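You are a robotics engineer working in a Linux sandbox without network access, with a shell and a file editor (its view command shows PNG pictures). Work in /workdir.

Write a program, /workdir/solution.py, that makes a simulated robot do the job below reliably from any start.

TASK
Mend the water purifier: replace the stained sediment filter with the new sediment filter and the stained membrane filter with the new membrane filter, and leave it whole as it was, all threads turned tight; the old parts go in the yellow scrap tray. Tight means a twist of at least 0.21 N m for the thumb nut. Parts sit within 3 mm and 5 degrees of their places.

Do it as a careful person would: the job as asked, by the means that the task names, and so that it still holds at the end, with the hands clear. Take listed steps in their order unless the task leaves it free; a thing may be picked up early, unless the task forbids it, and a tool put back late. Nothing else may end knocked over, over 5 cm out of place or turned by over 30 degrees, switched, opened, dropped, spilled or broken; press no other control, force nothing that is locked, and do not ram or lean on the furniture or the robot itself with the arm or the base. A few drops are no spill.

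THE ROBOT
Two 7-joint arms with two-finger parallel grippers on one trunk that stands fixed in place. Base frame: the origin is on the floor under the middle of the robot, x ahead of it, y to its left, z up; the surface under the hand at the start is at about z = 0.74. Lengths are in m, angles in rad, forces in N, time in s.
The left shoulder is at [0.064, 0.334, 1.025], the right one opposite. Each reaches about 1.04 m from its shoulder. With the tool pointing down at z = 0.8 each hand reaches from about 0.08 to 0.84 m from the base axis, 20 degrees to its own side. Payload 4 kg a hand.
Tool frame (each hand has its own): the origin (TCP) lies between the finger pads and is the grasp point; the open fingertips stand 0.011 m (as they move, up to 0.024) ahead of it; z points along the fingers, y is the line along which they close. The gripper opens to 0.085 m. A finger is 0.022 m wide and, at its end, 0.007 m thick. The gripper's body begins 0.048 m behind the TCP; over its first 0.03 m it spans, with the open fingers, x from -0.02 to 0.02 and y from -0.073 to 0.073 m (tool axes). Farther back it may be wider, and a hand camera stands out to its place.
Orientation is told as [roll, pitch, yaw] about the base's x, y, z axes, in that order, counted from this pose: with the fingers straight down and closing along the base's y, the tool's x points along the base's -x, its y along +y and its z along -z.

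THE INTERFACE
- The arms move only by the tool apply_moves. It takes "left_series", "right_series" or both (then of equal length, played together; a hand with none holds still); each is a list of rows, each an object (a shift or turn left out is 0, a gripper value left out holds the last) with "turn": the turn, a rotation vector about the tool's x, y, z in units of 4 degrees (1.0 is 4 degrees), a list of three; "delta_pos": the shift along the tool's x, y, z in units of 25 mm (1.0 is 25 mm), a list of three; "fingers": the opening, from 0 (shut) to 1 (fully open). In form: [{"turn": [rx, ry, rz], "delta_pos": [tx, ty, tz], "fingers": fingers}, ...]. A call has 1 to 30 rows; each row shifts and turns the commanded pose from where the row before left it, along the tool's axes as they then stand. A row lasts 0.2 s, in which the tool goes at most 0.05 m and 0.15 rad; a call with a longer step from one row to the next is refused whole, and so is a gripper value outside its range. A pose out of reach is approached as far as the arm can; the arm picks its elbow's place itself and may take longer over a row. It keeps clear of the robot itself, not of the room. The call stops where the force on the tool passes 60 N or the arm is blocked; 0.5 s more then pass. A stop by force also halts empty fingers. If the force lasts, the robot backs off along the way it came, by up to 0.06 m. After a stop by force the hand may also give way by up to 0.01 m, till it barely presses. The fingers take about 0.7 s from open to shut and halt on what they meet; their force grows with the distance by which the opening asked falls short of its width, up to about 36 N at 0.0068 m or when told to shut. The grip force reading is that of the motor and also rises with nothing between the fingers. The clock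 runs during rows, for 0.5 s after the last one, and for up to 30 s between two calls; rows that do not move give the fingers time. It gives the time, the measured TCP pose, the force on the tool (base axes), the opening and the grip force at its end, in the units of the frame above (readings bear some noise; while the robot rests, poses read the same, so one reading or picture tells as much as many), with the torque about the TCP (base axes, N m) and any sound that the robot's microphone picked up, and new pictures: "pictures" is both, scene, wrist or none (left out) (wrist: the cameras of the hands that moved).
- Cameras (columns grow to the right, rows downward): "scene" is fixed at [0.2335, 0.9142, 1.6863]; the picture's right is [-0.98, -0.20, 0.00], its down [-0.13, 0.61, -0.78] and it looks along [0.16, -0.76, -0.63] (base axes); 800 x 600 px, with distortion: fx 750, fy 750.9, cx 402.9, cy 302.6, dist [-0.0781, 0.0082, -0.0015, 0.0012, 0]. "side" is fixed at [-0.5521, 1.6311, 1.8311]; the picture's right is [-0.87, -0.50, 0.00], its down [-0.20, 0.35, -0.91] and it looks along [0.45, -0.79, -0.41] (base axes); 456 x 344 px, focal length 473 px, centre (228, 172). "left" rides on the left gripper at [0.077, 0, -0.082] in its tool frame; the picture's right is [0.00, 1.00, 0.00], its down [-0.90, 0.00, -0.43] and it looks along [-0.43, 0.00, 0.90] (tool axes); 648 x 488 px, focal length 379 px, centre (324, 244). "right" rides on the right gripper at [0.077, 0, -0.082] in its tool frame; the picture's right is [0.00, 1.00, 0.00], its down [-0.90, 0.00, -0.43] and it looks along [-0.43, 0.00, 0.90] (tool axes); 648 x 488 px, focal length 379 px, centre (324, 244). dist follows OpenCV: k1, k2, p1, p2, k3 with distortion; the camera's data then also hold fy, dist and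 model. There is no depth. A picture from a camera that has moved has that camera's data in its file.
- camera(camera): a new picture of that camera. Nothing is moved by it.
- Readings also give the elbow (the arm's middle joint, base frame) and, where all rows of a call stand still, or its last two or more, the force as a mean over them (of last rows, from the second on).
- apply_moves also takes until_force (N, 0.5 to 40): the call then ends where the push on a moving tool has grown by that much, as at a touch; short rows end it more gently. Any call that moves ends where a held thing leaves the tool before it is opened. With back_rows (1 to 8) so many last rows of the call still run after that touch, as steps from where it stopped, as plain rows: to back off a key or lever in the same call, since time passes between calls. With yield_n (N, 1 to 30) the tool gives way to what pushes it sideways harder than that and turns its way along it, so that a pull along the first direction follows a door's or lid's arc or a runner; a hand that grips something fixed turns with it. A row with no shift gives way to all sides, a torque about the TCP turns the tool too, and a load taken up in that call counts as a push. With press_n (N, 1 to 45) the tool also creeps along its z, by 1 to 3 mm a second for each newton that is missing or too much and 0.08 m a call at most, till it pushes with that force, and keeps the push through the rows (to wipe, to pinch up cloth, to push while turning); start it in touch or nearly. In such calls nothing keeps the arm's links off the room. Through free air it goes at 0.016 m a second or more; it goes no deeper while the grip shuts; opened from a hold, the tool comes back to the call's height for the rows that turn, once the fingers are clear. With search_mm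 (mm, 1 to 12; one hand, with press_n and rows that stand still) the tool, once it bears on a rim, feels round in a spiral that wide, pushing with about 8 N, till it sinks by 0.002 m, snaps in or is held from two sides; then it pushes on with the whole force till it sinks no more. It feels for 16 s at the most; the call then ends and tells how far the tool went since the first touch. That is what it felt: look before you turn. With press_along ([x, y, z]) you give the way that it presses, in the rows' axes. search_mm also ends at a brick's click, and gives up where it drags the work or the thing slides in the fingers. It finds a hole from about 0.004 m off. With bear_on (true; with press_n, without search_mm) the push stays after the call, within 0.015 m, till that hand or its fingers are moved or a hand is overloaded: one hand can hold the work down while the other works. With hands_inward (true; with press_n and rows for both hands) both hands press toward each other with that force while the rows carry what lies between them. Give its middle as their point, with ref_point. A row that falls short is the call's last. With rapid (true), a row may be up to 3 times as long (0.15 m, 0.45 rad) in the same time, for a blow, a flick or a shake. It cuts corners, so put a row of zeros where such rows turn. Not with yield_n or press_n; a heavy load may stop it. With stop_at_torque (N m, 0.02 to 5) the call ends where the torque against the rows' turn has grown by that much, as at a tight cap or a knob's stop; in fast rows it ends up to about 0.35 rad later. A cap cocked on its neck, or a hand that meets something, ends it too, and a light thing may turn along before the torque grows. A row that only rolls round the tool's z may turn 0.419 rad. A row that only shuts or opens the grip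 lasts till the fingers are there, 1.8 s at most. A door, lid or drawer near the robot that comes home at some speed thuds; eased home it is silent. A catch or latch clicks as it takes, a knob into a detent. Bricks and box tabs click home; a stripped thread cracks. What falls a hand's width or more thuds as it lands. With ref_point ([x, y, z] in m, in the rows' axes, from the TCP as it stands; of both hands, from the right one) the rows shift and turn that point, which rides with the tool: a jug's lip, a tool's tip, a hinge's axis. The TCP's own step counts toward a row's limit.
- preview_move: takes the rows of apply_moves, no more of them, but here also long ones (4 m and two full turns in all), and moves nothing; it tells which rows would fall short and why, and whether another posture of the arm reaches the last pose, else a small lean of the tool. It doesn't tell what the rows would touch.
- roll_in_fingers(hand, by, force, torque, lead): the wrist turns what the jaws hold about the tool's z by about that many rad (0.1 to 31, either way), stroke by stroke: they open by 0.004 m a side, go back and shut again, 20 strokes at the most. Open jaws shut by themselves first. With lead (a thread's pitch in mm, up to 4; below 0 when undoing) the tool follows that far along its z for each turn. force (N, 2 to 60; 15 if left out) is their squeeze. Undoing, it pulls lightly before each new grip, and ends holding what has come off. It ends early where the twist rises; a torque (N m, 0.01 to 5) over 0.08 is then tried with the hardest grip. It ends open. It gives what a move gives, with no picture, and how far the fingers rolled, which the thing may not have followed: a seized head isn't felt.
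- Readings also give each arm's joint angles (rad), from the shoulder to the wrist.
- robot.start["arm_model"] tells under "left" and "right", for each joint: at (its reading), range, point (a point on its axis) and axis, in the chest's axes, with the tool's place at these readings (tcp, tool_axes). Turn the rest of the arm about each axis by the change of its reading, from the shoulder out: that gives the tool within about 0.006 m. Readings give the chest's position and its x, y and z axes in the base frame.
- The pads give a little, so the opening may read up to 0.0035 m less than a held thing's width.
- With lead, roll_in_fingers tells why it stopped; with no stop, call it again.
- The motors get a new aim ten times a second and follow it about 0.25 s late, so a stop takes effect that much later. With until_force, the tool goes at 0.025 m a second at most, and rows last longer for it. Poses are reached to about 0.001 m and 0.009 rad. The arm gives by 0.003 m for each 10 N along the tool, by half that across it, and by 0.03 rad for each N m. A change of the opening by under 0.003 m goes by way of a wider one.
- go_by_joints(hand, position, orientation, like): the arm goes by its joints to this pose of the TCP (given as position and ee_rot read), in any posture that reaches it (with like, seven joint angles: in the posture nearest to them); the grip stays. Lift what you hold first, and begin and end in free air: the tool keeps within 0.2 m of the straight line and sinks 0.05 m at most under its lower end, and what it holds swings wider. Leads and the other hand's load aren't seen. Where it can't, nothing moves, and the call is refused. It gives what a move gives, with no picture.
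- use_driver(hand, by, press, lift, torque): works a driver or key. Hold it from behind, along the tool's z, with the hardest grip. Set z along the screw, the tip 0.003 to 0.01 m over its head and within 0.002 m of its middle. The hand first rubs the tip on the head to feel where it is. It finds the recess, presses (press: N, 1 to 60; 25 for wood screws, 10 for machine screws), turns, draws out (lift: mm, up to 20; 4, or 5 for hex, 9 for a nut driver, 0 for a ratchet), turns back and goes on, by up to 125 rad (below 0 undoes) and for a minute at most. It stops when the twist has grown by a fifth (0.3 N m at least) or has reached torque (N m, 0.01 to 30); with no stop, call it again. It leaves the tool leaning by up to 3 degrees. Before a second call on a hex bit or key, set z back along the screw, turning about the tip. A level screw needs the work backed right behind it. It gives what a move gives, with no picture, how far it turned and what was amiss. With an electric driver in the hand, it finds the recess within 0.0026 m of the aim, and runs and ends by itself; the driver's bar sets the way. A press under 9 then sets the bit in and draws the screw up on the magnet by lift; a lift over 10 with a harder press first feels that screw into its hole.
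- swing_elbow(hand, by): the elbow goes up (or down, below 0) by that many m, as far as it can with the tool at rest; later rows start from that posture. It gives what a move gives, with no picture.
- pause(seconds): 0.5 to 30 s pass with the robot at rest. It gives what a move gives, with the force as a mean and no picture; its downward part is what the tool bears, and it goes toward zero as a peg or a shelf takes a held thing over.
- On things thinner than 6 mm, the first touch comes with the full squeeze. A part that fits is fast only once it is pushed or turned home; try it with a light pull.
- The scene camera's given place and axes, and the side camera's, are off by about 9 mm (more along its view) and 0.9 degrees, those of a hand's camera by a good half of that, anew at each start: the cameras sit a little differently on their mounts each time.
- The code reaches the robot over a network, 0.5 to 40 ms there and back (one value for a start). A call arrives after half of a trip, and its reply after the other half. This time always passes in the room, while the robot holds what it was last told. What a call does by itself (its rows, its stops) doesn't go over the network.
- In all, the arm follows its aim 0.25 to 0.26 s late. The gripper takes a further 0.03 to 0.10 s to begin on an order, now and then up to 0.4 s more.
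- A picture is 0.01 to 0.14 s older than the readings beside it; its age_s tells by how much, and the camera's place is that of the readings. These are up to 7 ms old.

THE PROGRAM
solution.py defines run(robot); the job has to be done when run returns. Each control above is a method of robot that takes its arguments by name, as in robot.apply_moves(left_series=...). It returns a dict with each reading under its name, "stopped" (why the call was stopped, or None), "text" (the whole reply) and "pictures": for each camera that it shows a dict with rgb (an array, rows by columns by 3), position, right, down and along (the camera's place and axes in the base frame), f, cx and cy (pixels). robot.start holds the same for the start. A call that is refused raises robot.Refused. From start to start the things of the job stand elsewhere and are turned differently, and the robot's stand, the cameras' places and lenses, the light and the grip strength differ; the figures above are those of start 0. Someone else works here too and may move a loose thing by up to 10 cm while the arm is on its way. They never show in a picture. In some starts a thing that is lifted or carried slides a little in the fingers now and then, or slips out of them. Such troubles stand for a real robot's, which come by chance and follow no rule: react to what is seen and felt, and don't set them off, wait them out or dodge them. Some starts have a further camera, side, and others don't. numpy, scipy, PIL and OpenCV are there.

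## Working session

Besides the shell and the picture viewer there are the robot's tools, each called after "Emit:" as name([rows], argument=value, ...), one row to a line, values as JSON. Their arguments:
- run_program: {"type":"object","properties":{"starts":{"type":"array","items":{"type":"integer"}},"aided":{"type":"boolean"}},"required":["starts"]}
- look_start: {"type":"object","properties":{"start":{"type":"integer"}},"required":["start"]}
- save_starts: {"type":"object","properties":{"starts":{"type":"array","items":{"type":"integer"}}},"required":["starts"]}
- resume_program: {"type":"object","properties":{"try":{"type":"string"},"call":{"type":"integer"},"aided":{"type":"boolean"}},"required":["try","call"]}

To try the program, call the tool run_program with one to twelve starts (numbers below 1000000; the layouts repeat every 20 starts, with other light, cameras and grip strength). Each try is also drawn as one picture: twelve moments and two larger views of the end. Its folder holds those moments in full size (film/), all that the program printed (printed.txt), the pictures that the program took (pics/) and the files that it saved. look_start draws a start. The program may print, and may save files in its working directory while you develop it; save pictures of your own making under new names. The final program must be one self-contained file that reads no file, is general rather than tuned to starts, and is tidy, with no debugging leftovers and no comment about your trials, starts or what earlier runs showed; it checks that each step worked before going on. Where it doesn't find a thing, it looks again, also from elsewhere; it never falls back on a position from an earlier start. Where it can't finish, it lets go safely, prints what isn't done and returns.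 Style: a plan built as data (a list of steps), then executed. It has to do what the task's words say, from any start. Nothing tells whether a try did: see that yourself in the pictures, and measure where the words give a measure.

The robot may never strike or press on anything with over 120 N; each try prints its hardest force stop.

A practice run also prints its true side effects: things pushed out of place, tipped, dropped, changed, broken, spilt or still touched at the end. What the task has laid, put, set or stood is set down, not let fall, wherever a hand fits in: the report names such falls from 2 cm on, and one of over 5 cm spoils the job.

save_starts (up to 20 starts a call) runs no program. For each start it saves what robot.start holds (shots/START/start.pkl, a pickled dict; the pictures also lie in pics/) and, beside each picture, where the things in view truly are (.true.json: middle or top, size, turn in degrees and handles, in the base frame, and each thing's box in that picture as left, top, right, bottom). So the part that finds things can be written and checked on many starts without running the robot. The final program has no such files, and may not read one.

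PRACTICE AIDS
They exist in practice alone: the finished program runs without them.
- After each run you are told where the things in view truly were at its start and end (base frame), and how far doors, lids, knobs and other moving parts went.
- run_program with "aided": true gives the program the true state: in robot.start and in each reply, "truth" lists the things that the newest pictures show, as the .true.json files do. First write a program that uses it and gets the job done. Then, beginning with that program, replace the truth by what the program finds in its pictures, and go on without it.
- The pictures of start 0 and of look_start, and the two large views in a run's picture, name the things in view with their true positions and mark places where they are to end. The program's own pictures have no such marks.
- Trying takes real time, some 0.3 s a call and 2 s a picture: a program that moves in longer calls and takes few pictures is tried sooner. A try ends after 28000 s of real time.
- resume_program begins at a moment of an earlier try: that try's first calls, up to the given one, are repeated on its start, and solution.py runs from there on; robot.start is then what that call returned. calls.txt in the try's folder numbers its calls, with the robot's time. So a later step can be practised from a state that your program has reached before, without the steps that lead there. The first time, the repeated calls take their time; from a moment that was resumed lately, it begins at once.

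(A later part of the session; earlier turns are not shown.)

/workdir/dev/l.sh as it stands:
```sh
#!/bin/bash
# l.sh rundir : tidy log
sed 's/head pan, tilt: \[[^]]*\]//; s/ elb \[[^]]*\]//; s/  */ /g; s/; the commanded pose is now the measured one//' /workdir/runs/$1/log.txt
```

Emit:
run_program(starts=[1,4,7,14,2,5,9,13,15,3,10,6], aided=true)

```text
start 1: the program ran to its end; ended at 1189 s after 465 calls; force stops 0; side effects: none; picture: runs/046_start1/film.png
truly, at the start (base frame, m): purifier base middle [0.518, -0.078, 0.829], turned -156.0 degrees; sediment filter middle [0.366, 0.105, 0.816], turned 93.0 degrees; carbon filter middle [0.552, -0.063, 0.846], turned -156.0 degrees; membrane filter middle [0.513, 0.149, 0.816], turned -25.0 degrees; polishing filter middle [0.414, -0.124, 0.846], turned -156.0 degrees; clamp plate middle [0.518, -0.078, 0.912], turned -156.0 degrees; link pipe middle [0.587, -0.047, 0.923], turned -156.0 degrees; link pipe middle [0.448, -0.109, 0.923], turned -156.0 degrees; thumb nut middle [0.664, -0.013, 0.914], turned -156.0 degrees; thumb nut middle [0.371, -0.143, 0.914], turned -156.0 degrees; stained sediment filter middle [0.622, -0.032, 0.846], turned -156.0 degrees; stained membrane filter middle [0.483, -0.093, 0.846], turned -156.0 degrees; scrap top [0.489, -0.3, 0.744], turned -85.0 degrees; yellow scrap tray middle [0.489, -0.3, 0.762], turned -85.0 degrees
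truly, at the end (base frame, m): purifier base middle [0.518, -0.077, 0.829], turned -156.0 degrees; sediment filter middle [0.366, 0.105, 0.816], turned 93.0 degrees; carbon filter middle [0.552, -0.061, 0.846], turned -156.0 degrees; membrane filter middle [0.513, 0.149, 0.816], turned -25.0 degrees; polishing filter middle [0.414, -0.124, 0.846], turned -156.0 degrees; clamp plate middle [0.517, -0.077, 0.912], turned -155.0 degrees; link pipe middle [0.587, -0.046, 0.923], turned -156.0 degrees; link pipe middle [0.449, -0.108, 0.923], turned -156.0 degrees; thumb nut middle [0.663, -0.011, 0.914], turned -156.0 degrees; thumb nut middle [0.372, -0.143, 0.914], turned -155.0 degrees; stained sediment filter middle [0.621, -0.03, 0.846], turned -156.0 degrees; stained membrane filter middle [0.483, -0.093, 0.846], turned -156.0 degrees; scrap top [0.489, -0.3, 0.744], turned -85.0 degrees; orange gas can middle [0.46, 0.425, 0.805], turned -90.0 degrees; green battery middle [0.405, 0.36, 0.765], turned -90.0 degrees; gas knob middle [0.365, 0.425, 0.749], turned -20.0 degrees
8 survey: go_by_joints was refused: it found no way there; nothing moved
86 dropped  second pipe 0 s=0.00 from [ 449.4 -109.   959.5] call 41
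107 : lies at ([75, 0, 183], 0) kind 0 err [[-1, 0, 0]]
137 : recovered second pipe 0
153 dropped  second pipe 1 s=1.00 from [433.1  20.5 813.7] call 65
170 : lies at ([38, -126, 15], 0) kind 0 err [[0, 0, 0]]
207 the second pipe is not where it was
231 : recovered second pipe 1
242 dropped  second pipe 2 s=0.00 from [ 446.4 -110.   945.3] call 101
264 : lies at ([76, 8, 192], 31) kind 0 err [[1, -5, -3]]
324 the second pipe is not where it was set down
339 : lies at ([37, -128, 9], 90) kind 1 err [[0, 1, 1]]
434 : lies at ([90, -125, 9], 90) kind 1 err [[1, 0, 1]]
508 the second pipe is not where it was set down
533 : lies at ([-25, 349, 15], 0) kind 0 err [[0, 0, 0]]
567 : recovered second pipe 2
573 dropped  second pipe 3 s=0.17 from [445.3 -87.5 961.1] call 229
630 : lies at ([163, -144, 8], 90) kind 1 err [[0, 0, 2]]
719 : lies at ([89, -124, 9], 90) kind 1 err [[1, 0, 1]]
792 the second pipe is not where it was set down
815 : lies at ([-26, 347, 15], 0) kind 0 err [[0, 1, 0]]
849 : recovered second pipe 3
860 dropped  second pipe 4 s=0.54 from [439.5 -39.4 961.8] call 333
876 : lies at ([62, -77, 26], 71) kind 1 err [[-1, 0, 2]]
876 : tight right second pipe' pitch 0.00 roll 0.20 open 22 ease -0.006 call 343
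1007 : lies at ([3, -132, 9], 90) kind 1 err [[0, 1, 1]]
1092 the second pipe is not where it was set down
1116 : lies at ([-30, 353, 15], 0) kind 0 err [[0, 0, 0]]
1150 : recovered second pipe 4
1188 The purifier is mended.

start 4: the program ran to its end; ended at 1041 s after 433 calls; force stops 0; side effects: none; picture: runs/046_start4/film.png
truly, at the start (base frame, m): purifier base middle [0.52, -0.16, 0.829], turned -105.0 degrees; sediment filter middle [0.364, -0.157, 0.816], turned -22.0 degrees; carbon filter middle [0.53, -0.123, 0.846], turned -105.0 degrees; membrane filter middle [0.33, -0.006, 0.816], turned 20.0 degrees; polishing filter middle [0.49, -0.27, 0.846], turned -105.0 degrees; clamp plate middle [0.52, -0.16, 0.912], turned -105.0 degrees; link pipe middle [0.54, -0.086, 0.923], turned -105.0 degrees; link pipe middle [0.5, -0.233, 0.923], turned -105.0 degrees; thumb nut middle [0.562, -0.005, 0.914], turned -105.0 degrees; thumb nut middle [0.478, -0.314, 0.914], turned -105.0 degrees; stained sediment filter middle [0.55, -0.05, 0.846], turned -105.0 degrees; stained membrane filter middle [0.51, -0.196, 0.846], turned -105.0 degrees; scrap top [0.484, -0.456, 0.744], turned -83.0 degrees; purifier leaflet middle [0.752, -0.117, 0.873], turned -85.0 degrees; black can cover middle [0.5, 0.205, 0.762], turned -90.0 degrees; blue lock grip middle [0.375, 0.19, 0.752], turned -90.0 degrees
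truly, at the end (base frame, m): purifier base middle [0.52, -0.16, 0.829], turned -105.0 degrees; sediment filter middle [0.435, 0.037, 0.816], turned 8.0 degrees; carbon filter middle [0.53, -0.123, 0.846], turned -105.0 degrees; membrane filter middle [0.33, -0.006, 0.816], turned 20.0 degrees; polishing filter middle [0.49, -0.27, 0.846], turned -105.0 degrees; clamp plate middle [0.52, -0.16, 0.912], turned -105.0 degrees; link pipe middle [0.54, -0.086, 0.923], turned -105.0 degrees; link pipe middle [0.358, -0.269, 0.755], turned -150.0 degrees; thumb nut middle [0.562, -0.005, 0.914], turned -105.0 degrees; thumb nut middle [0.478, -0.314, 0.914], turned -105.0 degrees; stained sediment filter middle [0.55, -0.05, 0.846], turned -105.0 degrees; stained membrane filter middle [0.51, -0.196, 0.846], turned -105.0 degrees; scrap top [0.484, -0.456, 0.744], turned -83.0 degrees; yellow scrap tray middle [0.484, -0.456, 0.762], turned -83.0 degrees; orange gas can middle [0.36, 0.325, 0.805], turned -90.0 degrees; pot support middle [0.283, 0.435, 0.764], turned 0.0 degrees
83 dropped  second pipe 0 s=0.73 from [457.1 -62.8 960.2] call 41
101 : lies at ([-93, -93, 15], 0) kind 0 err [[-1, 1, 0]]
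101 : tight right second pipe pitch 0.00 roll 0.20 open 30 ease 0.013 call 51
184 : lies at ([-135, -116, 15], 0) kind 0 err [[-1, 1, 0]]
225 : recovered second pipe 0
230 dropped  second pipe 1 s=1.00 from [442.1   4.3 939.1] call 102
250 : lies at ([-135, -118, 15], 0) kind 0 err [[-1, 0, 0]]
289 : recovered second pipe 1
294 dropped  second pipe 2 s=0.47 from [ 472.4 -121.1  961.9] call 127
312 : lies at ([-7, -94, 15], 180) kind 2 err [[-1, 0, -1]]
312 : take away new sediment filter
378 : tight right second pipe'' pitch 0.00 roll 0.20 open 30 ease 0.014 call 161
450 : lies at ([-166, -320, 15], 180) kind 2 err [[0, 0, -1]]
523 the second pipe is not where it was set down
545 : lies at ([146, -129, 15], 180) kind 2 err [[0, 0, -1]]
621 : lies at ([143, -117, 15], 180) kind 2 err [[-1, 0, -1]]
696 the second pipe is not where it was set down
718 : lies at ([146, -129, 15], 180) kind 2 err [[0, 1, -1]]
794 : lies at ([144, -115, 15], 180) kind 2 err [[-1, 0, -1]]
868 the second pipe is not where it was set down
890 : lies at ([146, -129, 15], 180) kind 2 err [[0, 0, -1]]
966 : lies at ([144, -115, 15], 180) kind 2 err [[-1, 1, -1]]
1041 the second pipe is not where it was set down

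start 7: the program ran to its end; ended at 912 s after 375 calls; force stops 0; side effects: none; picture: runs/046_start7/film.png
truly, at the start (base frame, m): purifier base middle [0.479, -0.105, 0.829], turned -131.0 degrees; sediment filter middle [0.467, 0.116, 0.816], turned 9.0 degrees; carbon filter middle [0.504, -0.076, 0.846], turned -131.0 degrees; membrane filter middle [0.507, 0.203, 0.816], turned -37.0 degrees; polishing filter middle [0.405, -0.191, 0.846], turned -131.0 degrees; clamp plate middle [0.479, -0.105, 0.912], turned -131.0 degrees; link pipe middle [0.528, -0.047, 0.923], turned -131.0 degrees; link pipe middle [0.429, -0.163, 0.923], turned -131.0 degrees; thumb nut middle [0.583, 0.016, 0.914], turned -131.0 degrees; thumb nut middle [0.375, -0.226, 0.914], turned -131.0 degrees; stained sediment filter middle [0.553, -0.018, 0.846], turned -131.0 degrees; stained membrane filter middle [0.454, -0.134, 0.846], turned -131.0 degrees; scrap top [0.425, -0.392, 0.744], turned -92.0 degrees; purifier leaflet middle [0.788, 0.084, 0.873], turned -87.0 degrees; black can cover middle [0.55, 0.305, 0.762], turned -90.0 degrees; yellow scrap tray middle [0.425, -0.392, 0.762], turned -92.0 degrees
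truly, at the end (base frame, m): purifier base middle [0.479, -0.105, 0.829], turned -131.0 degrees; sediment filter middle [0.467, 0.116, 0.816], turned 9.0 degrees; carbon filter middle [0.504, -0.076, 0.846], turned -131.0 degrees; membrane filter middle [0.507, 0.203, 0.816], turned -37.0 degrees; polishing filter middle [0.405, -0.191, 0.846], turned -131.0 degrees; clamp plate middle [0.479, -0.105, 0.912], turned -131.0 degrees; link pipe middle [0.528, -0.047, 0.923], turned -131.0 degrees; link pipe middle [0.43, -0.162, 0.923], turned -131.0 degrees; thumb nut middle [0.583, 0.016, 0.914], turned -131.0 degrees; thumb nut middle [0.375, -0.226, 0.914], turned -131.0 degrees; stained sediment filter middle [0.553, -0.018, 0.846], turned -131.0 degrees; stained membrane filter middle [0.454, -0.134, 0.846], turned -131.0 degrees; scrap top [0.425, -0.392, 0.744], turned -92.0 degrees; orange gas can middle [0.41, 0.425, 0.805], turned -90.0 degrees; green battery middle [0.355, 0.36, 0.765], turned -90.0 degrees; pot support middle [0.333, 0.535, 0.764], turned 0.0 degrees
94 dropped  second pipe 0 s=0.00 from [ 428.5 -163.7  937.7] call 42
114 : lies at ([76, -1, 183], 0) kind 0 err [[0, -1, 0]]
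143 : recovered second pipe 0
148 dropped  second pipe 1 s=0.35 from [ 468.4 -186.4  960.9] call 66
167 : lies at ([64, 47, 45], 0) kind 0 err [[0, 1, 1]]
167 : tight right second pipe pitch 0.56 roll 0.00 open 0 ease -0.002 call 76
272 : lies at ([49, 123, 9], 90) kind 1 err [[0, 0, 1]]
355 : lies at ([64, -139, 9], 90) kind 1 err [[0, 0, 1]]
424 the second pipe is not where it was set down
446 : lies at ([30, -143, 15], 0) kind 0 err [[0, 0, 0]]
483 : recovered second pipe 1
490 dropped  second pipe 2 s=0.00 from [ 429.9 -162.4  930.4] call 196
510 : lies at ([76, -1, 183], 0) kind 0 err [[0, -1, 0]]
539 : recovered second pipe 2
542 dropped  second pipe 3 s=0.34 from [ 467.5 -185.6  961.2] call 221
596 : lies at ([86, 139, 9], 90) kind 1 err [[0, 0, 1]]
676 : lies at ([64, -139, 9], 90) kind 1 err [[0, 0, 1]]
744 the second pipe is not where it was set down
766 : lies at ([30, -138, 15], 0) kind 0 err [[-1, 0, 0]]
803 : recovered second pipe 3
809 dropped  second pipe 4 s=0.93 from [ 533.6 -226.7  961.5] call 324
827 : lies at ([62, 112, 15], 0) kind 0 err [[0, 0, 0]]
866 : recovered second pipe 4
912 The purifier is mended.

start 14: the program ran to its end; ended at 1256 s after 499 calls; force stops 0; side effects: none; picture: runs/046_start14/film.png
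truly, at the start (base frame, m): purifier base middle [0.444, -0.081, 0.829], turned -47.0 degrees; sediment filter middle [0.321, 0.194, 0.816], turned 6.0 degrees; carbon filter middle [0.418, -0.053, 0.846], turned -47.0 degrees; membrane filter middle [0.433, 0.149, 0.816], turned -111.0 degrees; polishing filter middle [0.522, -0.164, 0.846], turned -47.0 degrees; clamp plate middle [0.444, -0.081, 0.912], turned -47.0 degrees; link pipe middle [0.392, -0.025, 0.923], turned -47.0 degrees; link pipe middle [0.496, -0.136, 0.923], turned -47.0 degrees; thumb nut middle [0.334, 0.036, 0.914], turned -47.0 degrees; thumb nut middle [0.553, -0.197, 0.914], turned -47.0 degrees; stained sediment filter middle [0.366, 0.003, 0.846], turned -47.0 degrees; stained membrane filter middle [0.47, -0.108, 0.846], turned -47.0 degrees; scrap top [0.425, -0.369, 0.744], turned -107.0 degrees; yellow scrap tray middle [0.425, -0.369, 0.762], turned -107.0 degrees; blue lock grip middle [0.425, 0.29, 0.752], turned -90.0 degrees; black can cover middle [0.55, 0.305, 0.762], turned -90.0 degrees
truly, at the end (base frame, m): purifier base middle [0.444, -0.081, 0.829], turned -47.0 degrees; sediment filter middle [0.321, 0.194, 0.816], turned 6.0 degrees; carbon filter middle [0.418, -0.053, 0.846], turned -47.0 degrees; membrane filter middle [0.433, 0.149, 0.816], turned -111.0 degrees; polishing filter middle [0.522, -0.164, 0.846], turned -47.0 degrees; clamp plate middle [0.444, -0.08, 0.912], turned -47.0 degrees; link pipe middle [0.392, -0.025, 0.923], turned -47.0 degrees; link pipe middle [0.495, -0.136, 0.923], turned -47.0 degrees; thumb nut middle [0.334, 0.036, 0.914], turned -47.0 degrees; thumb nut middle [0.553, -0.197, 0.914], turned -47.0 degrees; stained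 sediment filter middle [0.366, 0.003, 0.846], turned -47.0 degrees; stained membrane filter middle [0.47, -0.108, 0.846], turned -47.0 degrees; scrap top [0.425, -0.369, 0.744], turned -107.0 degrees; orange gas can middle [0.41, 0.425, 0.805], turned -90.0 degrees; green battery middle [0.355, 0.36, 0.765], turned -90.0 degrees; pot support middle [0.333, 0.535, 0.764], turned 0.0 degrees
95 dropped  second pipe 0 s=0.40 from [521.1 -84.1 959.5] call 41
111 : lies at ([72, 77, 9], 90) kind 1 err [[0, 0, 1]]
111 : tight right second pipe' pitch 0.00 roll -0.20 open 22 ease -0.005 call 51
196 : lies at ([8, 140, 9], 90) kind 1 err [[0, -1, 1]]
274 the second pipe is not where it was set down
297 : lies at ([317, -4, 15], 0) kind 0 err [[-1, 0, 0]]
334 : recovered second pipe 0
341 dropped  second pipe 1 s=0.99 from [558.2  -7.1 961.3] call 140
358 : lies at ([25, 136, 15], 0) kind 0 err [[-1, 1, 0]]
400 : recovered second pipe 1
405 dropped  second pipe 2 s=0.14 from [ 504.3 -116.2  961.3] call 165
458 : lies at ([143, 100, 9], 90) kind 1 err [[-1, 0, 1]]
536 : lies at ([-47, 161, 9], 90) kind 1 err [[0, 0, 1]]
606 the second pipe is not where it was set down
629 : lies at ([317, -1, 15], 0) kind 0 err [[0, 1, 0]]
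665 : recovered second pipe 2
672 dropped  second pipe 3 s=0.20 from [ 507.4 -109.2  961.9] call 268
724 : lies at ([-24, 149, 9], 90) kind 1 err [[-1, 1, 1]]
803 : lies at ([-45, 162, 9], 90) kind 1 err [[-1, 0, 1]]
874 the second pipe is not where it was set down
897 : lies at ([317, -2, 15], 0) kind 0 err [[-1, 0, -1]]
934 : recovered second pipe 3
941 dropped  second pipe 4 s=0.57 from [531.3 -61.3 961. ] call 372
992 : lies at ([125, 129, 9], 90) kind 1 err [[0, 0, 1]]
1072 : lies at ([9, 140, 9], 90) kind 1 err [[-2, 0, 2]]
1154 the second pipe is not where it was set down
1176 : lies at ([308, 2, 15], 0) kind 0 err [[-1, 1, 0]]
1212 : recovered second pipe 4
1256 The purifier is mended.

start 2: the program ran to its end; ended at 507 s after 262 calls; force stops 0; side effects: none; picture: runs/046_start2/film.png
truly, at the start (base frame, m): purifier base middle [0.42, -0.062, 0.829], turned -86.0 degrees; sediment filter middle [0.584, -0.053, 0.816], turned -85.0 degrees; carbon filter middle [0.417, -0.024, 0.846], turned -86.0 degrees; membrane filter middle [0.607, 0.123, 0.816], turned -86.0 degrees; polishing filter middle [0.428, -0.175, 0.846], turned -86.0 degrees; clamp plate middle [0.42, -0.062, 0.912], turned -86.0 degrees; link pipe middle [0.414, 0.014, 0.923], turned -86.0 degrees; link pipe middle [0.426, -0.137, 0.923], turned -86.0 degrees; thumb nut middle [0.407, 0.098, 0.914], turned -86.0 degrees; thumb nut middle [0.432, -0.221, 0.914], turned -86.0 degrees; stained sediment filter middle [0.411, 0.052, 0.846], turned -86.0 degrees; stained membrane filter middle [0.423, -0.099, 0.846], turned -86.0 degrees; scrap top [0.434, -0.374, 0.744], turned -99.0 degrees
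truly, at the end (base frame, m): purifier base middle [0.42, -0.062, 0.829], turned -86.0 degrees; sediment filter middle [0.584, -0.053, 0.816], turned -85.0 degrees; carbon filter middle [0.417, -0.024, 0.846], turned -86.0 degrees; membrane filter middle [0.607, 0.123, 0.816], turned -86.0 degrees; polishing filter middle [0.428, -0.175, 0.846], turned -86.0 degrees; clamp plate middle [0.419, -0.061, 0.912], turned -86.0 degrees; link pipe middle [0.414, 0.014, 0.923], turned -86.0 degrees; link pipe middle [0.523, 0.057, 0.755], turned -90.0 degrees; thumb nut middle [0.407, 0.098, 0.914], turned -86.0 degrees; thumb nut middle [0.471, -0.169, 0.784], turned 82.0 degrees; stained sediment filter middle [0.411, 0.052, 0.846], turned -86.0 degrees; stained membrane filter middle [0.423, -0.099, 0.846], turned -86.0 degrees; scrap top [0.434, -0.374, 0.744], turned -99.0 degrees; yellow scrap tray middle [0.434, -0.374, 0.762], turned -99.0 degrees; purifier leaflet middle [0.781, 0.019, 0.873], turned -94.0 degrees; orange gas can middle [0.46, 0.425, 0.805], turned -90.0 degrees
283 dropped  second nut 0 s=0.90 from [ 537.8 -206.1  959.8] call 171
300 : lies at ([154, 106, 9], 0) kind 0 err [[0, 1, 0]]
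341 : recovered second nut 0
349 dropped  second nut 1 s=1.00 from [ 549.9 -205.2  920.2] call 197
406 : lies at ([111, 43, 44], 60) kind 1 err [[-1, 0, 1]]
406 : tight right second nut' pitch -0.64 roll 0.00 open 43 ease -0.339 call 217
438 the right hand met something on its way down
443 : tight right second nut' pitch 0.00 roll 0.00 open 0 ease -0.460 call 231
460 the right hand met something on its way down
464 : tight right second nut' pitch -0.64 roll 0.00 open 43 ease -0.451 call 241
483 the right hand met something on its way down
488 : tight right second nut' pitch 0.56 roll 0.00 open 0 ease -0.507 call 255
507 the right hand met something on its way down

start 5: the program ran to its end; ended at 447 s after 207 calls; force stops 0; side effects: none; picture: runs/046_start5/film.png
truly, at the start (base frame, m): purifier base middle [0.491, -0.079, 0.829], turned -97.0 degrees; sediment filter middle [0.41, 0.231, 0.816], turned 1.0 degrees; carbon filter middle [0.495, -0.041, 0.846], turned -97.0 degrees; membrane filter middle [0.593, 0.203, 0.816], turned -111.0 degrees; polishing filter middle [0.477, -0.192, 0.846], turned -97.0 degrees; clamp plate middle [0.491, -0.079, 0.912], turned -97.0 degrees; link pipe middle [0.499, -0.003, 0.923], turned -97.0 degrees; link pipe middle [0.482, -0.154, 0.923], turned -97.0 degrees; thumb nut middle [0.509, 0.08, 0.914], turned -97.0 degrees; thumb nut middle [0.472, -0.238, 0.914], turned -97.0 degrees; stained sediment filter middle [0.504, 0.034, 0.846], turned -97.0 degrees; stained membrane filter middle [0.486, -0.116, 0.846], turned -97.0 degrees; scrap top [0.485, -0.368, 0.744], turned -83.0 degrees; yellow scrap tray middle [0.485, -0.368, 0.762], turned -83.0 degrees; black can cover middle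 [0.55, 0.305, 0.762], turned -90.0 degrees; yellow spark button middle [0.33, 0.295, 0.753], turned -90.0 degrees
truly, at the end (base frame, m): purifier base middle [0.491, -0.079, 0.829], turned -97.0 degrees; sediment filter middle [0.41, 0.231, 0.816], turned 1.0 degrees; carbon filter middle [0.495, -0.041, 0.846], turned -97.0 degrees; membrane filter middle [0.593, 0.203, 0.816], turned -111.0 degrees; polishing filter middle [0.477, -0.192, 0.846], turned -97.0 degrees; clamp plate middle [0.491, -0.079, 0.912], turned -97.0 degrees; link pipe middle [0.499, -0.003, 0.923], turned -97.0 degrees; link pipe middle [0.334, 0.137, 0.755], turned 0.0 degrees; thumb nut middle [0.509, 0.08, 0.914], turned -97.0 degrees; stained sediment filter middle [0.504, 0.034, 0.846], turned -97.0 degrees; stained membrane filter middle [0.486, -0.117, 0.846], turned -97.0 degrees; scrap top [0.485, -0.368, 0.744], turned -83.0 degrees; orange gas can middle [0.41, 0.425, 0.805], turned -90.0 degrees; yellow scrap tray middle [0.485, -0.368, 0.762], turned -83.0 degrees; green battery middle [0.355, 0.36, 0.765], turned -90.0 degrees; pot support middle [0.333, 0.535, 0.764], turned 0.0 degrees
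266 dropped  second nut 0 s=0.94 from [ 366.7 -154.8  959.5] call 143
284 : lies at ([90, -114, 9], 0) kind 0 err [[0, 0, 0]]
328 : recovered second nut 0
332 dropped  second nut 1 s=0.25 from [ 444.1 -215.8  960.8] call 168
447 : lies at ([-116, -288, -682], 42) LOST
447 the second nut is nowhere to be seen

start 9: the program ran to its end; ended at 1300 s after 522 calls; force stops 0; side effects: none; picture: runs/046_start9/film.png
truly, at the start (base frame, m): purifier base middle [0.413, -0.071, 0.829], turned -59.0 degrees; sediment filter middle [0.354, 0.172, 0.816], turned -88.0 degrees; carbon filter middle [0.393, -0.038, 0.846], turned -59.0 degrees; membrane filter middle [0.46, 0.204, 0.816], turned 21.0 degrees; polishing filter middle [0.473, -0.168, 0.846], turned -59.0 degrees; clamp plate middle [0.413, -0.071, 0.912], turned -59.0 degrees; link pipe middle [0.374, -0.006, 0.923], turned -59.0 degrees; link pipe middle [0.453, -0.135, 0.923], turned -59.0 degrees; thumb nut middle [0.33, 0.066, 0.914], turned -59.0 degrees; thumb nut middle [0.497, -0.207, 0.914], turned -59.0 degrees; stained sediment filter middle [0.354, 0.027, 0.846], turned -59.0 degrees; stained membrane filter middle [0.433, -0.103, 0.846], turned -59.0 degrees; scrap top [0.488, -0.367, 0.744], turned -102.0 degrees; yellow scrap tray middle [0.488, -0.367, 0.762], turned -102.0 degrees; yellow spark button middle [0.33, 0.295, 0.753], turned -90.0 degrees; blue lock grip middle [0.425, 0.29, 0.752], turned -90.0 degrees
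truly, at the end (base frame, m): purifier base middle [0.413, -0.071, 0.829], turned -59.0 degrees; sediment filter middle [0.354, 0.172, 0.816], turned -88.0 degrees; carbon filter middle [0.393, -0.038, 0.846], turned -59.0 degrees; membrane filter middle [0.46, 0.204, 0.816], turned 21.0 degrees; polishing filter middle [0.473, -0.168, 0.846], turned -59.0 degrees; clamp plate middle [0.413, -0.071, 0.912], turned -59.0 degrees; link pipe middle [0.374, -0.006, 0.923], turned -59.0 degrees; link pipe middle [0.316, -0.133, 0.755], turned -60.0 degrees; thumb nut middle [0.33, 0.066, 0.914], turned -59.0 degrees; thumb nut middle [0.577, -0.107, 0.749], turned 84.0 degrees; stained sediment filter middle [0.354, 0.027, 0.846], turned -59.0 degrees; stained membrane filter middle [0.433, -0.103, 0.846], turned -59.0 degrees; scrap top [0.488, -0.367, 0.744], turned -102.0 degrees; orange gas can middle [0.41, 0.425, 0.805], turned -90.0 degrees; green battery middle [0.355, 0.36, 0.765], turned -90.0 degrees; pot support middle [0.333, 0.535, 0.764], turned 0.0 degrees
262 dropped  second nut 0 s=0.94 from [ 572.6 -112.1  959.8] call 128
280 : lies at ([120, 115, 9], 0) kind 0 err [[0, 0, 0]]
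325 : recovered second nut 0
328 dropped  second nut 1 s=0.84 from [ 564.3 -122.   961.1] call 154
387 : lies at ([175, 158, 9], 0) kind 0 err [[0, 0, 0]]
431 : recovered second nut 1
437 dropped  second nut 2 s=0.00 from [ 496.6 -206.7  936.3] call 189
454 : lies at ([202, 49, 9], 180) kind 2 err [[0, 1, 0]]
454 : tight right second nut'' pitch -0.20 roll 0.00 open 43 ease -0.008 call 199
547 : lies at ([133, 132, 9], 180) kind 2 err [[0, 0, 0]]
646 : lies at ([80, 119, 14], 90) kind 1 err [[0, 0, 1]]
741 : lies at ([79, 144, 9], 0) kind 0 err [[1, 0, 0]]
776 the second nut is not where it was
802 : recovered second nut 2
812 dropped  second nut 3 s=1.00 from [ 576.5 -105.9  855.8] call 342
870 : lies at ([152, 209, 9], 180) kind 2 err [[1, 0, 0]]
969 : lies at ([146, 135, 9], 180) kind 2 err [[0, 0, 0]]
1068 : lies at ([80, 124, 14], 90) kind 1 err [[0, 0, 0]]
1163 : lies at ([79, 144, 9], 0) kind 0 err [[1, 0, 0]]
1206 : recovered second nut 3
1214 dropped  second nut 4 s=1.00 from [ 576.8 -106.2  858.2] call 487
1232 : lies at ([116, 121, 9], 0) kind 0 err [[0, 0, 0]]
1275 : recovered second nut 4
1300 The purifier is mended.

start 13: the program ran to its end; ended at 781 s after 403 calls; force stops 0; side effects: none; picture: runs/046_start13/film.png
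truly, at the start (base frame, m): purifier base middle [0.506, -0.091, 0.829], turned -88.0 degrees; sediment filter middle [0.469, 0.183, 0.816], turned 13.0 degrees; carbon filter middle [0.505, -0.053, 0.846], turned -88.0 degrees; membrane filter middle [0.337, -0.007, 0.816], turned -155.0 degrees; polishing filter middle [0.509, -0.205, 0.846], turned -88.0 degrees; clamp plate middle [0.506, -0.091, 0.912], turned -88.0 degrees; link pipe middle [0.504, -0.015, 0.923], turned -88.0 degrees; link pipe middle [0.508, -0.167, 0.923], turned -88.0 degrees; thumb nut middle [0.502, 0.069, 0.914], turned -88.0 degrees; thumb nut middle [0.511, -0.251, 0.914], turned -88.0 degrees; stained sediment filter middle [0.503, 0.023, 0.846], turned -88.0 degrees; stained membrane filter middle [0.507, -0.129, 0.846], turned -88.0 degrees; scrap top [0.559, -0.372, 0.744], turned -93.0 degrees
truly, at the end (base frame, m): purifier base middle [0.506, -0.091, 0.829], turned -88.0 degrees; sediment filter middle [0.469, 0.183, 0.816], turned 13.0 degrees; carbon filter middle [0.505, -0.053, 0.846], turned -88.0 degrees; membrane filter middle [0.337, -0.007, 0.816], turned -155.0 degrees; polishing filter middle [0.509, -0.205, 0.846], turned -88.0 degrees; clamp plate middle [0.388, -0.242, 0.757], turned -90.0 degrees; link pipe middle [0.622, -0.105, 0.755], turned -90.0 degrees; link pipe middle [0.36, 0.102, 0.755], turned -45.0 degrees; thumb nut middle [0.631, -0.213, 0.749], turned -75.0 degrees; thumb nut middle [0.307, -0.115, 0.749], turned 71.0 degrees; stained sediment filter middle [0.504, 0.023, 0.846], turned -87.0 degrees; stained membrane filter middle [0.507, -0.129, 0.846], turned -88.0 degrees; scrap top [0.559, -0.372, 0.744], turned -93.0 degrees;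 orange gas can middle [0.41, 0.425, 0.805], turned -90.0 degrees; green battery middle [0.355, 0.36, 0.765], turned -90.0 degrees; pot support middle [0.333, 0.535, 0.764], turned 0.0 degrees
498 dropped  clamp plate 0 s=0.73 from [ 419.2 -200.8  960.2] call 286
514 : lies at ([110, -90, 17], 0) kind 0 err [[0, -1, 0]]
514 : tight right clamp plate pitch 0.00 roll 0.20 open 20 ease 0.015 call 295
597 : lies at ([146, -122, 17], 0) kind 0 err [[0, -1, 0]]
640 : recovered clamp plate 0
647 dropped  clamp plate 1 s=0.00 from [506.  -91.7 920.9] call 346
665 : lies at ([1, 0, 172], 0) kind 0 err [[0, 1, 0]]
698 : recovered clamp plate 1
702 dropped  clamp plate 2 s=0.00 from [506.2 -90.5 931.7] call 370
721 : lies at ([0, 0, 172], 0) kind 0 err [[0, 0, 0]]
756 : recovered clamp plate 2
781 The purifier is mended.

start 15: the program ran to its end; ended at 701 s after 340 calls; force stops 0; side effects: none; picture: runs/046_start15/film.png
truly, at the start (base frame, m): purifier base middle [0.513, -0.142, 0.829], turned -99.0 degrees; sediment filter middle [0.396, 0.141, 0.816], turned -132.0 degrees; carbon filter middle [0.519, -0.104, 0.846], turned -99.0 degrees; membrane filter middle [0.528, 0.111, 0.816], turned 20.0 degrees; polishing filter middle [0.496, -0.254, 0.846], turned -99.0 degrees; clamp plate middle [0.513, -0.142, 0.912], turned -99.0 degrees; link pipe middle [0.524, -0.066, 0.923], turned -99.0 degrees; link pipe middle [0.502, -0.217, 0.923], turned -99.0 degrees; thumb nut middle [0.537, 0.017, 0.914], turned -99.0 degrees; thumb nut middle [0.489, -0.3, 0.914], turned -99.0 degrees; stained sediment filter middle [0.53, -0.029, 0.846], turned -99.0 degrees; stained membrane filter middle [0.507, -0.179, 0.846], turned -99.0 degrees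; scrap top [0.375, -0.441, 0.744], turned -94.0 degrees; blue lock grip middle [0.425, 0.24, 0.752], turned -90.0 degrees; yellow scrap tray middle [0.375, -0.441, 0.762], turned -94.0 degrees; black can cover middle [0.55, 0.255, 0.762], turned -90.0 degrees
truly, at the end (base frame, m): purifier base middle [0.513, -0.142, 0.829], turned -99.0 degrees; sediment filter middle [0.396, 0.141, 0.816], turned -132.0 degrees; carbon filter middle [0.519, -0.104, 0.846], turned -99.0 degrees; membrane filter middle [0.528, 0.111, 0.816], turned 20.0 degrees; polishing filter middle [0.496, -0.254, 0.846], turned -99.0 degrees; clamp plate middle [0.37, -0.116, 0.757], turned -90.0 degrees; link pipe middle [0.622, -0.25, 0.755], turned -105.0 degrees; link pipe middle [0.64, -0.358, 0.755], turned -120.0 degrees; thumb nut middle [0.297, 0.101, 0.749], turned 38.0 degrees; thumb nut middle [0.631, -0.141, 0.749], turned -23.0 degrees; stained sediment filter middle [0.53, -0.029, 0.846], turned -99.0 degrees; stained membrane filter middle [0.507, -0.179, 0.846], turned -99.0 degrees; scrap top [0.375, -0.441, 0.744], turned -94.0 degrees; orange gas can middle [0.41, 0.375, 0.805], turned -90.0 degrees; green battery middle [0.355, 0.31, 0.765], turned -90.0 degrees; gas knob middle [0.315, 0.375, 0.749], turned -20.0 degrees
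490 dropped  clamp plate 0 s=1.00 from [ 369.3 -114.1  847.8] call 255
510 : lies at ([-6, -138, 17], 0) kind 0 err [[0, 1, 0]]
551 : recovered clamp plate 0
555 dropped  clamp plate 1 s=0.68 from [ 414.9 -124.3  960.9] call 281
574 : lies at ([-4, -98, 17], 0) kind 0 err [[0, 1, 0]]
615 : recovered clamp plate 1
621 dropped  clamp plate 2 s=0.00 from [ 512.6 -141.8  931.9] call 307
640 : lies at ([1, 0, 172], 0) kind 0 err [[0, 1, 0]]
675 : recovered clamp plate 2
701 The purifier is mended.

start 3: the program ran to its end; ended at 904 s after 415 calls; force stops 0; side effects: wp spent2 was dropped, not set down; picture: runs/046_start3/film.png
truly, at the start (base frame, m): purifier base middle [0.463, -0.13, 0.829], turned -131.0 degrees; sediment filter middle [0.257, -0.034, 0.816], turned 173.0 degrees; carbon filter middle [0.488, -0.101, 0.846], turned -131.0 degrees; membrane filter middle [0.304, 0.128, 0.816], turned -134.0 degrees; polishing filter middle [0.389, -0.216, 0.846], turned -131.0 degrees; clamp plate middle [0.463, -0.13, 0.912], turned -131.0 degrees; link pipe middle [0.513, -0.072, 0.923], turned -131.0 degrees; link pipe middle [0.414, -0.187, 0.923], turned -131.0 degrees; thumb nut middle [0.568, -0.008, 0.914], turned -131.0 degrees; thumb nut middle [0.359, -0.251, 0.914], turned -131.0 degrees; stained sediment filter middle [0.538, -0.043, 0.846], turned -131.0 degrees; stained membrane filter middle [0.439, -0.158, 0.846], turned -131.0 degrees; scrap top [0.467, -0.42, 0.744], turned -95.0 degrees; black can cover middle [0.5, 0.255, 0.762], turned -90.0 degrees; blue lock grip middle [0.375, 0.24, 0.752], turned -90.0 degrees; yellow scrap tray middle [0.467, -0.42, 0.762], turned -95.0 degrees
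truly, at the end (base frame, m): purifier base middle [0.463, -0.129, 0.829], turned -131.0 degrees; sediment filter middle [0.257, -0.034, 0.816], turned 173.0 degrees; carbon filter middle [0.488, -0.101, 0.846], turned -131.0 degrees; membrane filter middle [0.304, 0.128, 0.816], turned -134.0 degrees; polishing filter middle [0.389, -0.216, 0.846], turned -131.0 degrees; clamp plate middle [0.433, 0.02, 0.757], turned -135.0 degrees; link pipe middle [0.613, -0.212, 0.749], turned -25.0 degrees; link pipe middle [0.523, -0.33, 0.755], turned 177.0 degrees; thumb nut middle [0.424, 0.12, 0.749], turned -42.0 degrees; thumb nut middle [0.666, -0.367, 0.749], turned 7.0 degrees; stained sediment filter middle [0.538, -0.043, 0.846], turned -131.0 degrees; stained membrane filter middle [0.599, -0.268, 0.766], turned -118.0 degrees; scrap top [0.467, -0.42, 0.744], turned -95.0 degrees; orange gas can middle [0.36, 0.375, 0.805], turned -90.0 degrees; pot support middle [0.283, 0.485, 0.764], turned 0.0 degrees; green battery middle [0.305, 0.31, 0.765], turned -90.0 degrees
541 dropped  stained membrane filter 0 s=1.00 from [ 593.1 -303.9  856.9] call 280
558 : lies at ([50, 214, 76], 0) kind 0 err [[0, 1, 0]]
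594 : recovered stained membrane filter 0
597 dropped  stained membrane filter 1 s=0.87 from [ 574.8 -284.8  960.9] call 307
613 : lies at ([47, 187, 76], 0) kind 0 err [[0, 1, 0]]
652 : recovered stained membrane filter 1
658 dropped  stained membrane filter 2 s=0.27 from [ 481.4 -196.3  960.3] call 332
904 : lies at ([18, 193, 26], 90) LOST
904 the stained membrane filter is nowhere to be seen

start 10: the program ran to its end; ended at 1153 s after 555 calls; force stops 0; side effects: none; picture: runs/046_start10/film.png
truly, at the start (base frame, m): purifier base middle [0.528, -0.059, 0.829], turned -123.0 degrees; sediment filter middle [0.373, 0.222, 0.816], turned -87.0 degrees; carbon filter middle [0.549, -0.027, 0.846], turned -123.0 degrees; membrane filter middle [0.333, -0.123, 0.816], turned -177.0 degrees; polishing filter middle [0.465, -0.154, 0.846], turned -123.0 degrees; clamp plate middle [0.528, -0.059, 0.912], turned -123.0 degrees; link pipe middle [0.57, 0.004, 0.923], turned -123.0 degrees; link pipe middle [0.486, -0.123, 0.923], turned -123.0 degrees; thumb nut middle [0.616, 0.074, 0.914], turned -123.0 degrees; thumb nut middle [0.44, -0.193, 0.914], turned -123.0 degrees; stained sediment filter middle [0.591, 0.036, 0.846], turned -123.0 degrees; stained membrane filter middle [0.507, -0.091, 0.846], turned -123.0 degrees; scrap top [0.487, -0.363, 0.744], turned -84.0 degrees; blue lock grip middle [0.425, 0.29, 0.752], turned -90.0 degrees; yellow spark button middle [0.33, 0.295, 0.753], turned -90.0 degrees; black can cover middle [0.55, 0.305, 0.762], turned -90.0 degrees
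truly, at the end (base frame, m): purifier base middle [0.528, -0.059, 0.829], turned -123.0 degrees; sediment filter middle [0.373, 0.222, 0.816], turned -87.0 degrees; carbon filter middle [0.549, -0.027, 0.846], turned -123.0 degrees; membrane filter middle [0.333, -0.123, 0.816], turned -177.0 degrees; polishing filter middle [0.465, -0.154, 0.846], turned -123.0 degrees; clamp plate middle [0.412, 0.068, 0.757], turned -134.0 degrees; link pipe middle [0.613, -0.169, 0.755], turned -90.0 degrees; link pipe middle [0.298, 0.092, 0.755], turned -90.0 degrees; thumb nut middle [0.433, -0.067, 0.754], turned -118.0 degrees; thumb nut middle [0.668, -0.313, 0.749], turned -133.0 degrees; stained sediment filter middle [0.591, 0.036, 0.846], turned -123.0 degrees; stained membrane filter middle [0.559, -0.222, 0.816], turned 99.0 degrees; scrap top [0.487, -0.363, 0.744], turned -84.0 degrees; orange gas can middle [0.41, 0.425, 0.805], turned -90.0 degrees; green battery middle [0.355, 0.36, 0.765], turned -90.0 degrees; pot support middle [0.333, 0.535, 0.764], turned 0.0 degrees
579 dropped  stained membrane filter 0 s=0.03 from [508.2 -93.9 960. ] call 316
628 : lies at ([20, -121, 26], 90) kind 1 err [[-1, 0, 0]]
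628 : tight right stained membrane filter' pitch 0.00 roll 0.00 open 0 ease 0.031 call 335
689 : lies at ([53, -110, 25], 90) kind 1 err [[-1, 1, 1]]
689 : tight right stained membrane filter' pitch 0.00 roll 0.00 open 56 ease 0.016 call 360
722 the right hand met something on its way down
725 : tight left stained membrane filter' pitch 0.00 roll 0.00 open 56 ease 0.009 call 374
766 the left hand met something on its way down
769 : tight right stained membrane filter' pitch 0.00 roll 0.20 open 65 ease -0.049 call 389
867 : lies at ([67, 251, 26], 90) kind 1 err [[0, 0, 0]]
966 : lies at ([83, 222, 76], 0) kind 0 err [[-1, 0, 0]]
1004 : recovered stained membrane filter 0
1013 dropped  stained membrane filter 1 s=0.00 from [506.5 -90.6 830.5] call 493
1031 : lies at ([37, 0, 106], 0) kind 0 err [[-1, -1, 0]]
1064 : recovered stained membrane filter 1
1076 dropped  stained membrane filter 2 s=0.00 from [506.3 -90.9 808.1] call 521
1094 : lies at ([37, 2, 106], 0) kind 0 err [[-2, 0, 0]]
1126 : recovered stained membrane filter 2
1153 The purifier is mended.

start 6: the program ran to its end; ended at 255 s after 100 calls; force stops 0; side effects: none; picture: runs/046_start6/film.png
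truly, at the start (base frame, m): purifier base middle [0.57, -0.176, 0.829], turned -58.0 degrees; sediment filter middle [0.365, -0.027, 0.816], turned -127.0 degrees; carbon filter middle [0.549, -0.144, 0.846], turned -58.0 degrees; membrane filter middle [0.599, 0.056, 0.816], turned -176.0 degrees; polishing filter middle [0.63, -0.272, 0.846], turned -58.0 degrees; clamp plate middle [0.57, -0.176, 0.912], turned -58.0 degrees; link pipe middle [0.529, -0.112, 0.923], turned -58.0 degrees; link pipe middle [0.61, -0.24, 0.923], turned -58.0 degrees; thumb nut middle [0.484, -0.041, 0.914], turned -58.0 degrees; thumb nut middle [0.655, -0.311, 0.914], turned -58.0 degrees; stained sediment filter middle [0.509, -0.08, 0.846], turned -58.0 degrees; stained membrane filter middle [0.59, -0.208, 0.846], turned -58.0 degrees; scrap top [0.535, -0.459, 0.744], turned -96.0 degrees; black can cover middle [0.6, 0.205, 0.762], turned -90.0 degrees; blue lock grip middle [0.475, 0.19, 0.752], turned -90.0 degrees; yellow spark button middle [0.38, 0.195, 0.753], turned -90.0 degrees
truly, at the end (base frame, m): purifier base middle [0.57, -0.176, 0.829], turned -58.0 degrees; sediment filter middle [0.033, -0.208, 0.071], turned 125.0 degrees; carbon filter middle [0.549, -0.144, 0.846], turned -58.0 degrees; membrane filter middle [0.599, 0.056, 0.816], turned -176.0 degrees; polishing filter middle [0.63, -0.272, 0.846], turned -58.0 degrees; clamp plate middle [0.57, -0.176, 0.912], turned -58.0 degrees; link pipe middle [0.529, -0.112, 0.923], turned -58.0 degrees; link pipe middle [0.61, -0.24, 0.923], turned -58.0 degrees; thumb nut middle [0.484, -0.041, 0.914], turned -58.0 degrees; thumb nut middle [0.655, -0.311, 0.914], turned -58.0 degrees; stained sediment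 filter middle [0.509, -0.08, 0.846], turned -58.0 degrees; stained membrane filter middle [0.59, -0.208, 0.846], turned -58.0 degrees; scrap top [0.535, -0.459, 0.744], turned -96.0 degrees; orange gas can middle [0.46, 0.325, 0.805], turned -90.0 degrees; pot support middle [0.383, 0.435, 0.764], turned 0.0 degrees; pot support middle [0.383, 0.485, 0.764], turned 0.0 degrees
97 dropped  new sediment filter 0 s=1.00 from [ 378.2 -123.4  813.9] call 43
254 : lies at ([-259, -472, -669], 90) LOST
254 the new sediment filter is nowhere to be seen
```

```bash
cd /workdir && dev/l.sh 046_start4 | awk '$2>620 && $2<700' | grep -v ' fit ' | cut -c1-150 | sed 's/ M \[[^]]*\]//' | tail -17; grep -l "pipe''" runs/03*/log.txt runs/040*/log.txt runs/042*/log.txt | while read f; do grep -H "lies at\|kind" $f | grep -i "PRINT" | grep -A1 "kind 2" | cut -c1-140; done | head -12
```

```text
 281 657.0 r rows7 until_force=8 [ 369.9 -267.3 797.6] rot [0.002, -0.002, -1.836] F [-0.3, 0.2, -0.6] w 0.014
 282 659.2 r rows8 [ 368.8 -265.8 990. ] rot [0.0, -0.003, -1.836] F [-0.2, 0.6, 0.0] w 0.014
 283 664.0 r joints [ 342.2 -242.9 990.5] rot [0.003, -0.002, -2.618] F [0.0, 0.4, 0.2] w 0.014
 285 665.0 LOOK right held second pipe err [-0.7 -0.1 -1.6] -0.2 tilt 180
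 286 669.2 r rows11 [ 343.1 -243.4 989.6] rot [1.019, -0.004, -2.62] F [-0.4, -0.1, 0.0] w 0.014
 287 671.5 r joints [ 343.1 -243.2 989.6] rot [1.018, -0.001, -2.62] F [0.2, -0.3, -0.8] w 0.014 right hand out of reach, appro
 288 678.0 r rows30 until_force=5 [ 343.8 -243.6 842.6] rot [1.018, -0.003, -2.618] F [0.2, -0.1, -0.8] w 0.014
 289 680.3 r rows9 until_force=5 [ 343.4 -243.7 798.3] rot [1.019, -0.004, -2.619] F [0.0, -0.2, -0.2] w 0.014
 290 683.4 r rows30 until_force=3 [ 342.8 -243.3 765. ] rot [1.018, -0.004, -2.62] F [0.6, 0.3, 0.9] w 0.014 FORCE
 291 684.4 r grip [ 342.8 -243.6 765.5] rot [1.019, -0.002, -2.62] F [1.0, -0.1, 2.4] w 0.0188
 292 688.9 r rows20 [ 325.2 -211.9 764.9] rot [1.019, -0.003, -2.62] F [0.9, -2.7, 1.9] w 0.0188
 293 691.0 r rows8 [ 325.6 -212.6 961.3] rot [1.019, 0.001, -2.616] F [-1.1, -0.4, 0.7] w 0.0188
 294 693.9 r rows11 [ 324.8 -211.2 959.3] rot [-0.002, -0.002, -2.618] F [0.6, 0.2, 0.3] w 0.0188
 295 694.8 r rows2 [ 324. -211.4 989.1] rot [-0.002, 0.0, -2.618] F [-0.7, 0.0, -0.5] w 0.0188
 297 695.8 LOOK right 
 297 695.8 PRINT fumble: the second pipe is not where it was set down
 298 696.9 r grip [ 324.2 -211.7 989. ] rot [-0.002, -0.002, -2.618] F [0.3, -0.2, -0.1] w 0.0315
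runs/042_start1/log.txt: 136  329.1 PRINT on purpose: lies at ([28, -79, 15], 180) kind 2 err [[0, 0, -1]]
```

```bash
cd /workdir && for f in $(grep -l "held .* pipe .*tilt 18" runs/*/log.txt); do echo $f $(grep -c "held .* pipe .*tilt 18" $f); done; for f in $(grep -l "held .* pipe .*tilt 18" runs/0[23]*/log.txt runs/040*/log.txt| tail -1); do r=$(basename $(dirname $f)); n=$(grep "held .* pipe .*tilt 18" $f | tail -1 | awk '{print $1}'); dev/l.sh $r | awk -v n=$n '$1>n+3 && $1<n+16' | sed 's/ M \[[^]]*\]//' | cut -c1-150 | head -12; grep -n "PIPE_UPSIDE_DOWN = " -A2 runs/$r/solution.py; done; cat dev/x10.py | head -40
```

```text
runs/033_start7/log.txt 7
runs/042_start1/log.txt 3
runs/046_start4/log.txt 7
 374 903.3 r rows9 until_force=5 [361.4 -28. 796.8] rot [1.023, -0.001, -2.62] F [0.8, 0.0, -0.6] w 0.0143
 375 906.4 r rows30 until_force=3 [360.5 -27.2 764.8] rot [1.021, -0.001, -2.618] F [0.3, -0.3, 0.7] w 0.0143 FORCE
 376 907.2 r grip [361.3 -27.4 765.9] rot [1.023, 0.0, -2.618] F [-1.4, -0.6, 2.1] w 0.0191
 377 912.0 r rows21 [343.4 2.1 785.5] rot [1.021, -0.002, -2.618] F [0.2, -0.9, -0.5] w 0.0191
 378 914.3 r rows9 [342.6 2.1 990.2] rot [1.02, -0.002, -2.618] F [0.3, 0.0, 0.0] w 0.0191
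 379 917.0 r rows11 [343.8 1.9 990.9] rot [0.002, 0.004, -2.618] F [0.4, 0.4, -0.1] w 0.0191
 381 918.0 LOOK right 
 381 918.0 fit first pipe' sup 0.32 moved [ 1.5 -6.8 -0. ] at [371.6 -50.6 740. ] -151.0 err [-7. 4.9 -5.4] -1.0 tilt 180
 381 918.0 PRINT lay_aside: the first pipe is not where it was set down
 382 918.9 r grip [343.9 1.9 990.6] rot [0.002, 0.002, -2.618] F [-0.4, -0.4, -0.1] w 0.0279
 383 927.5 r joints [ 302.1 -40.1 1039.8] rot [-0.002, 0.0, -0.159] F [0.2, -0.1, 0.1] w 0.0273
 385 928.5 LOOK right 
291:PIPE_UPSIDE_DOWN = Kind(PIPE.solids + PIPE_MOUTHS, pipe_marks(0.012) + [('dark', 0.03, lattice((-0.038, 0.038), (0,)))],
292-                        np.pi, Hold(tool_down(0, 0, 0.027), 0.0136, 0.028, topple=0.55),
293-                        body=frame((0, 0, 0.029), (np.pi, 0, 0)), faint=True)
_done = set()
def tip(self, thing, key, axis, angle):
    if key in _done: return
    arm = thing.holder
    if arm not in self.arms:
        if thing.kind.hold.topple is not None: return
        arm = self.arm_at(thing, thing.pose); self.pick_up(arm, thing, thing.kind.hold)
    mid = frame((0, 0, 0.015)); inv = np.linalg.inv
    opts = [thing.local @ mid @ frame(turn=s * angle * np.eye(3)[axis]) @ inv(mid) for s in (1, -1)]
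    thing.local = min(opts, key=lambda l: (inv(l) @ thing.local @ thing.kind.body)[2, 2])
    arm.hold = replace(arm.hold, topple=0.0, opening=arm.hold.width + 0.015)
    _done.add(key)
    try: self.set_down(thing, self.bench.free_spot(thing, [arm]))
    except Trouble as e: print('in tip:', e)
    if arm.held: raise _Quit()
    thing.lose(); raise Trouble('tipped on purpose')
WHICH = {(0.518, -0.078): 'A', (0.52, -0.16): 'A', (0.479, -0.105): 'A', (0.444, -0.081): 'A', (0.42, -0.062): 'E', (0.491,-0.079): 'E', (0.413, -0.071): 'B', (0.506, -0.091): 'B', (0.513, -0.142): 'C', (0.463, -0.13): 'C', (0.57, -0.176): 'E', (0.528, -0.059): 'E'}
def shift(self, thing, dx, dy):
    if (thing.name, dx) in _done: return
    _done.add((thing.name, dx)); thing.local = shifted(thing.local, (dx, dy, 0)); print('on purpose: belief shifted', thing.name)
def left(self): self.use(self.arms[1])
PLANS = dict(E=[(left,), (Job.lay_aside, 'first pipe'), (Job.lay_aside, 'second pipe'), (Job.put_in, 'second pipe'), (Job.put_in, 'first pipe'), (Job.scrap, 'new sediment filter'), (Job.scrap, 'new membrane filter')],
    A=[(tip, 'first pipe', 1, 0, 0.9), (Job.lay_aside, 'first pipe'), (tip, 'second pipe', 2, 0, 0.9), (tip, 'second pipe', 3, 0, 1.05), (Job.lay_aside, 'second pipe')],
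    B=[(Job.unscrew, 'second nut'), (tip, 'second nut', 4, 1, 1.05), (Job.lay_aside, 'second nut'), (tip, 'second nut', 5, 1, 1.05), (tip, 'second nut', 6, 1, 1.05), (Job.lay_aside, 'second nut')],
    C=PLAN[1:7] + [(tip, 'clamp plate', 7, 0, 1.1), (Job.lay_aside, 'clamp plate')],
    D=[(shift, 'purifier', 0.05, -0.07), (Job.lay_aside, 'first pipe'), (shift, 'purifier', -0.06, 0.05), (Job.put_in, 'first pipe'),
       (shift, 'scrap tray', 0.07, 0.05), (Job.scrap, 'new sediment filter'), (shift, 'new membrane filter', -0.05, 0.06), (Job.scrap, 'new membrane filter')])
_runx = run
def run(robot):
    global PLAN
    c = [x for x in robot.start['truth'] if x['name'] == 'purifier base'][0]['centre'][:2]
    PLAN = [(Job.survey,)] + PLANS[WHICH[min(WHICH, key=lambda k: np.hypot(*np.subtract(k, c)))]] + [(Job.withdraw,)]
    _runx(robot)
MAXN = 400
_printx = print
def print(*a):
    log('PRINT', *a); _b.print('%.0f' % _S['t'], *a); _S['bad'] = _S.get('bad', 0) + ('purpose' not in a[0])
    if _S['bad'] > 5: raise _Quit()
```

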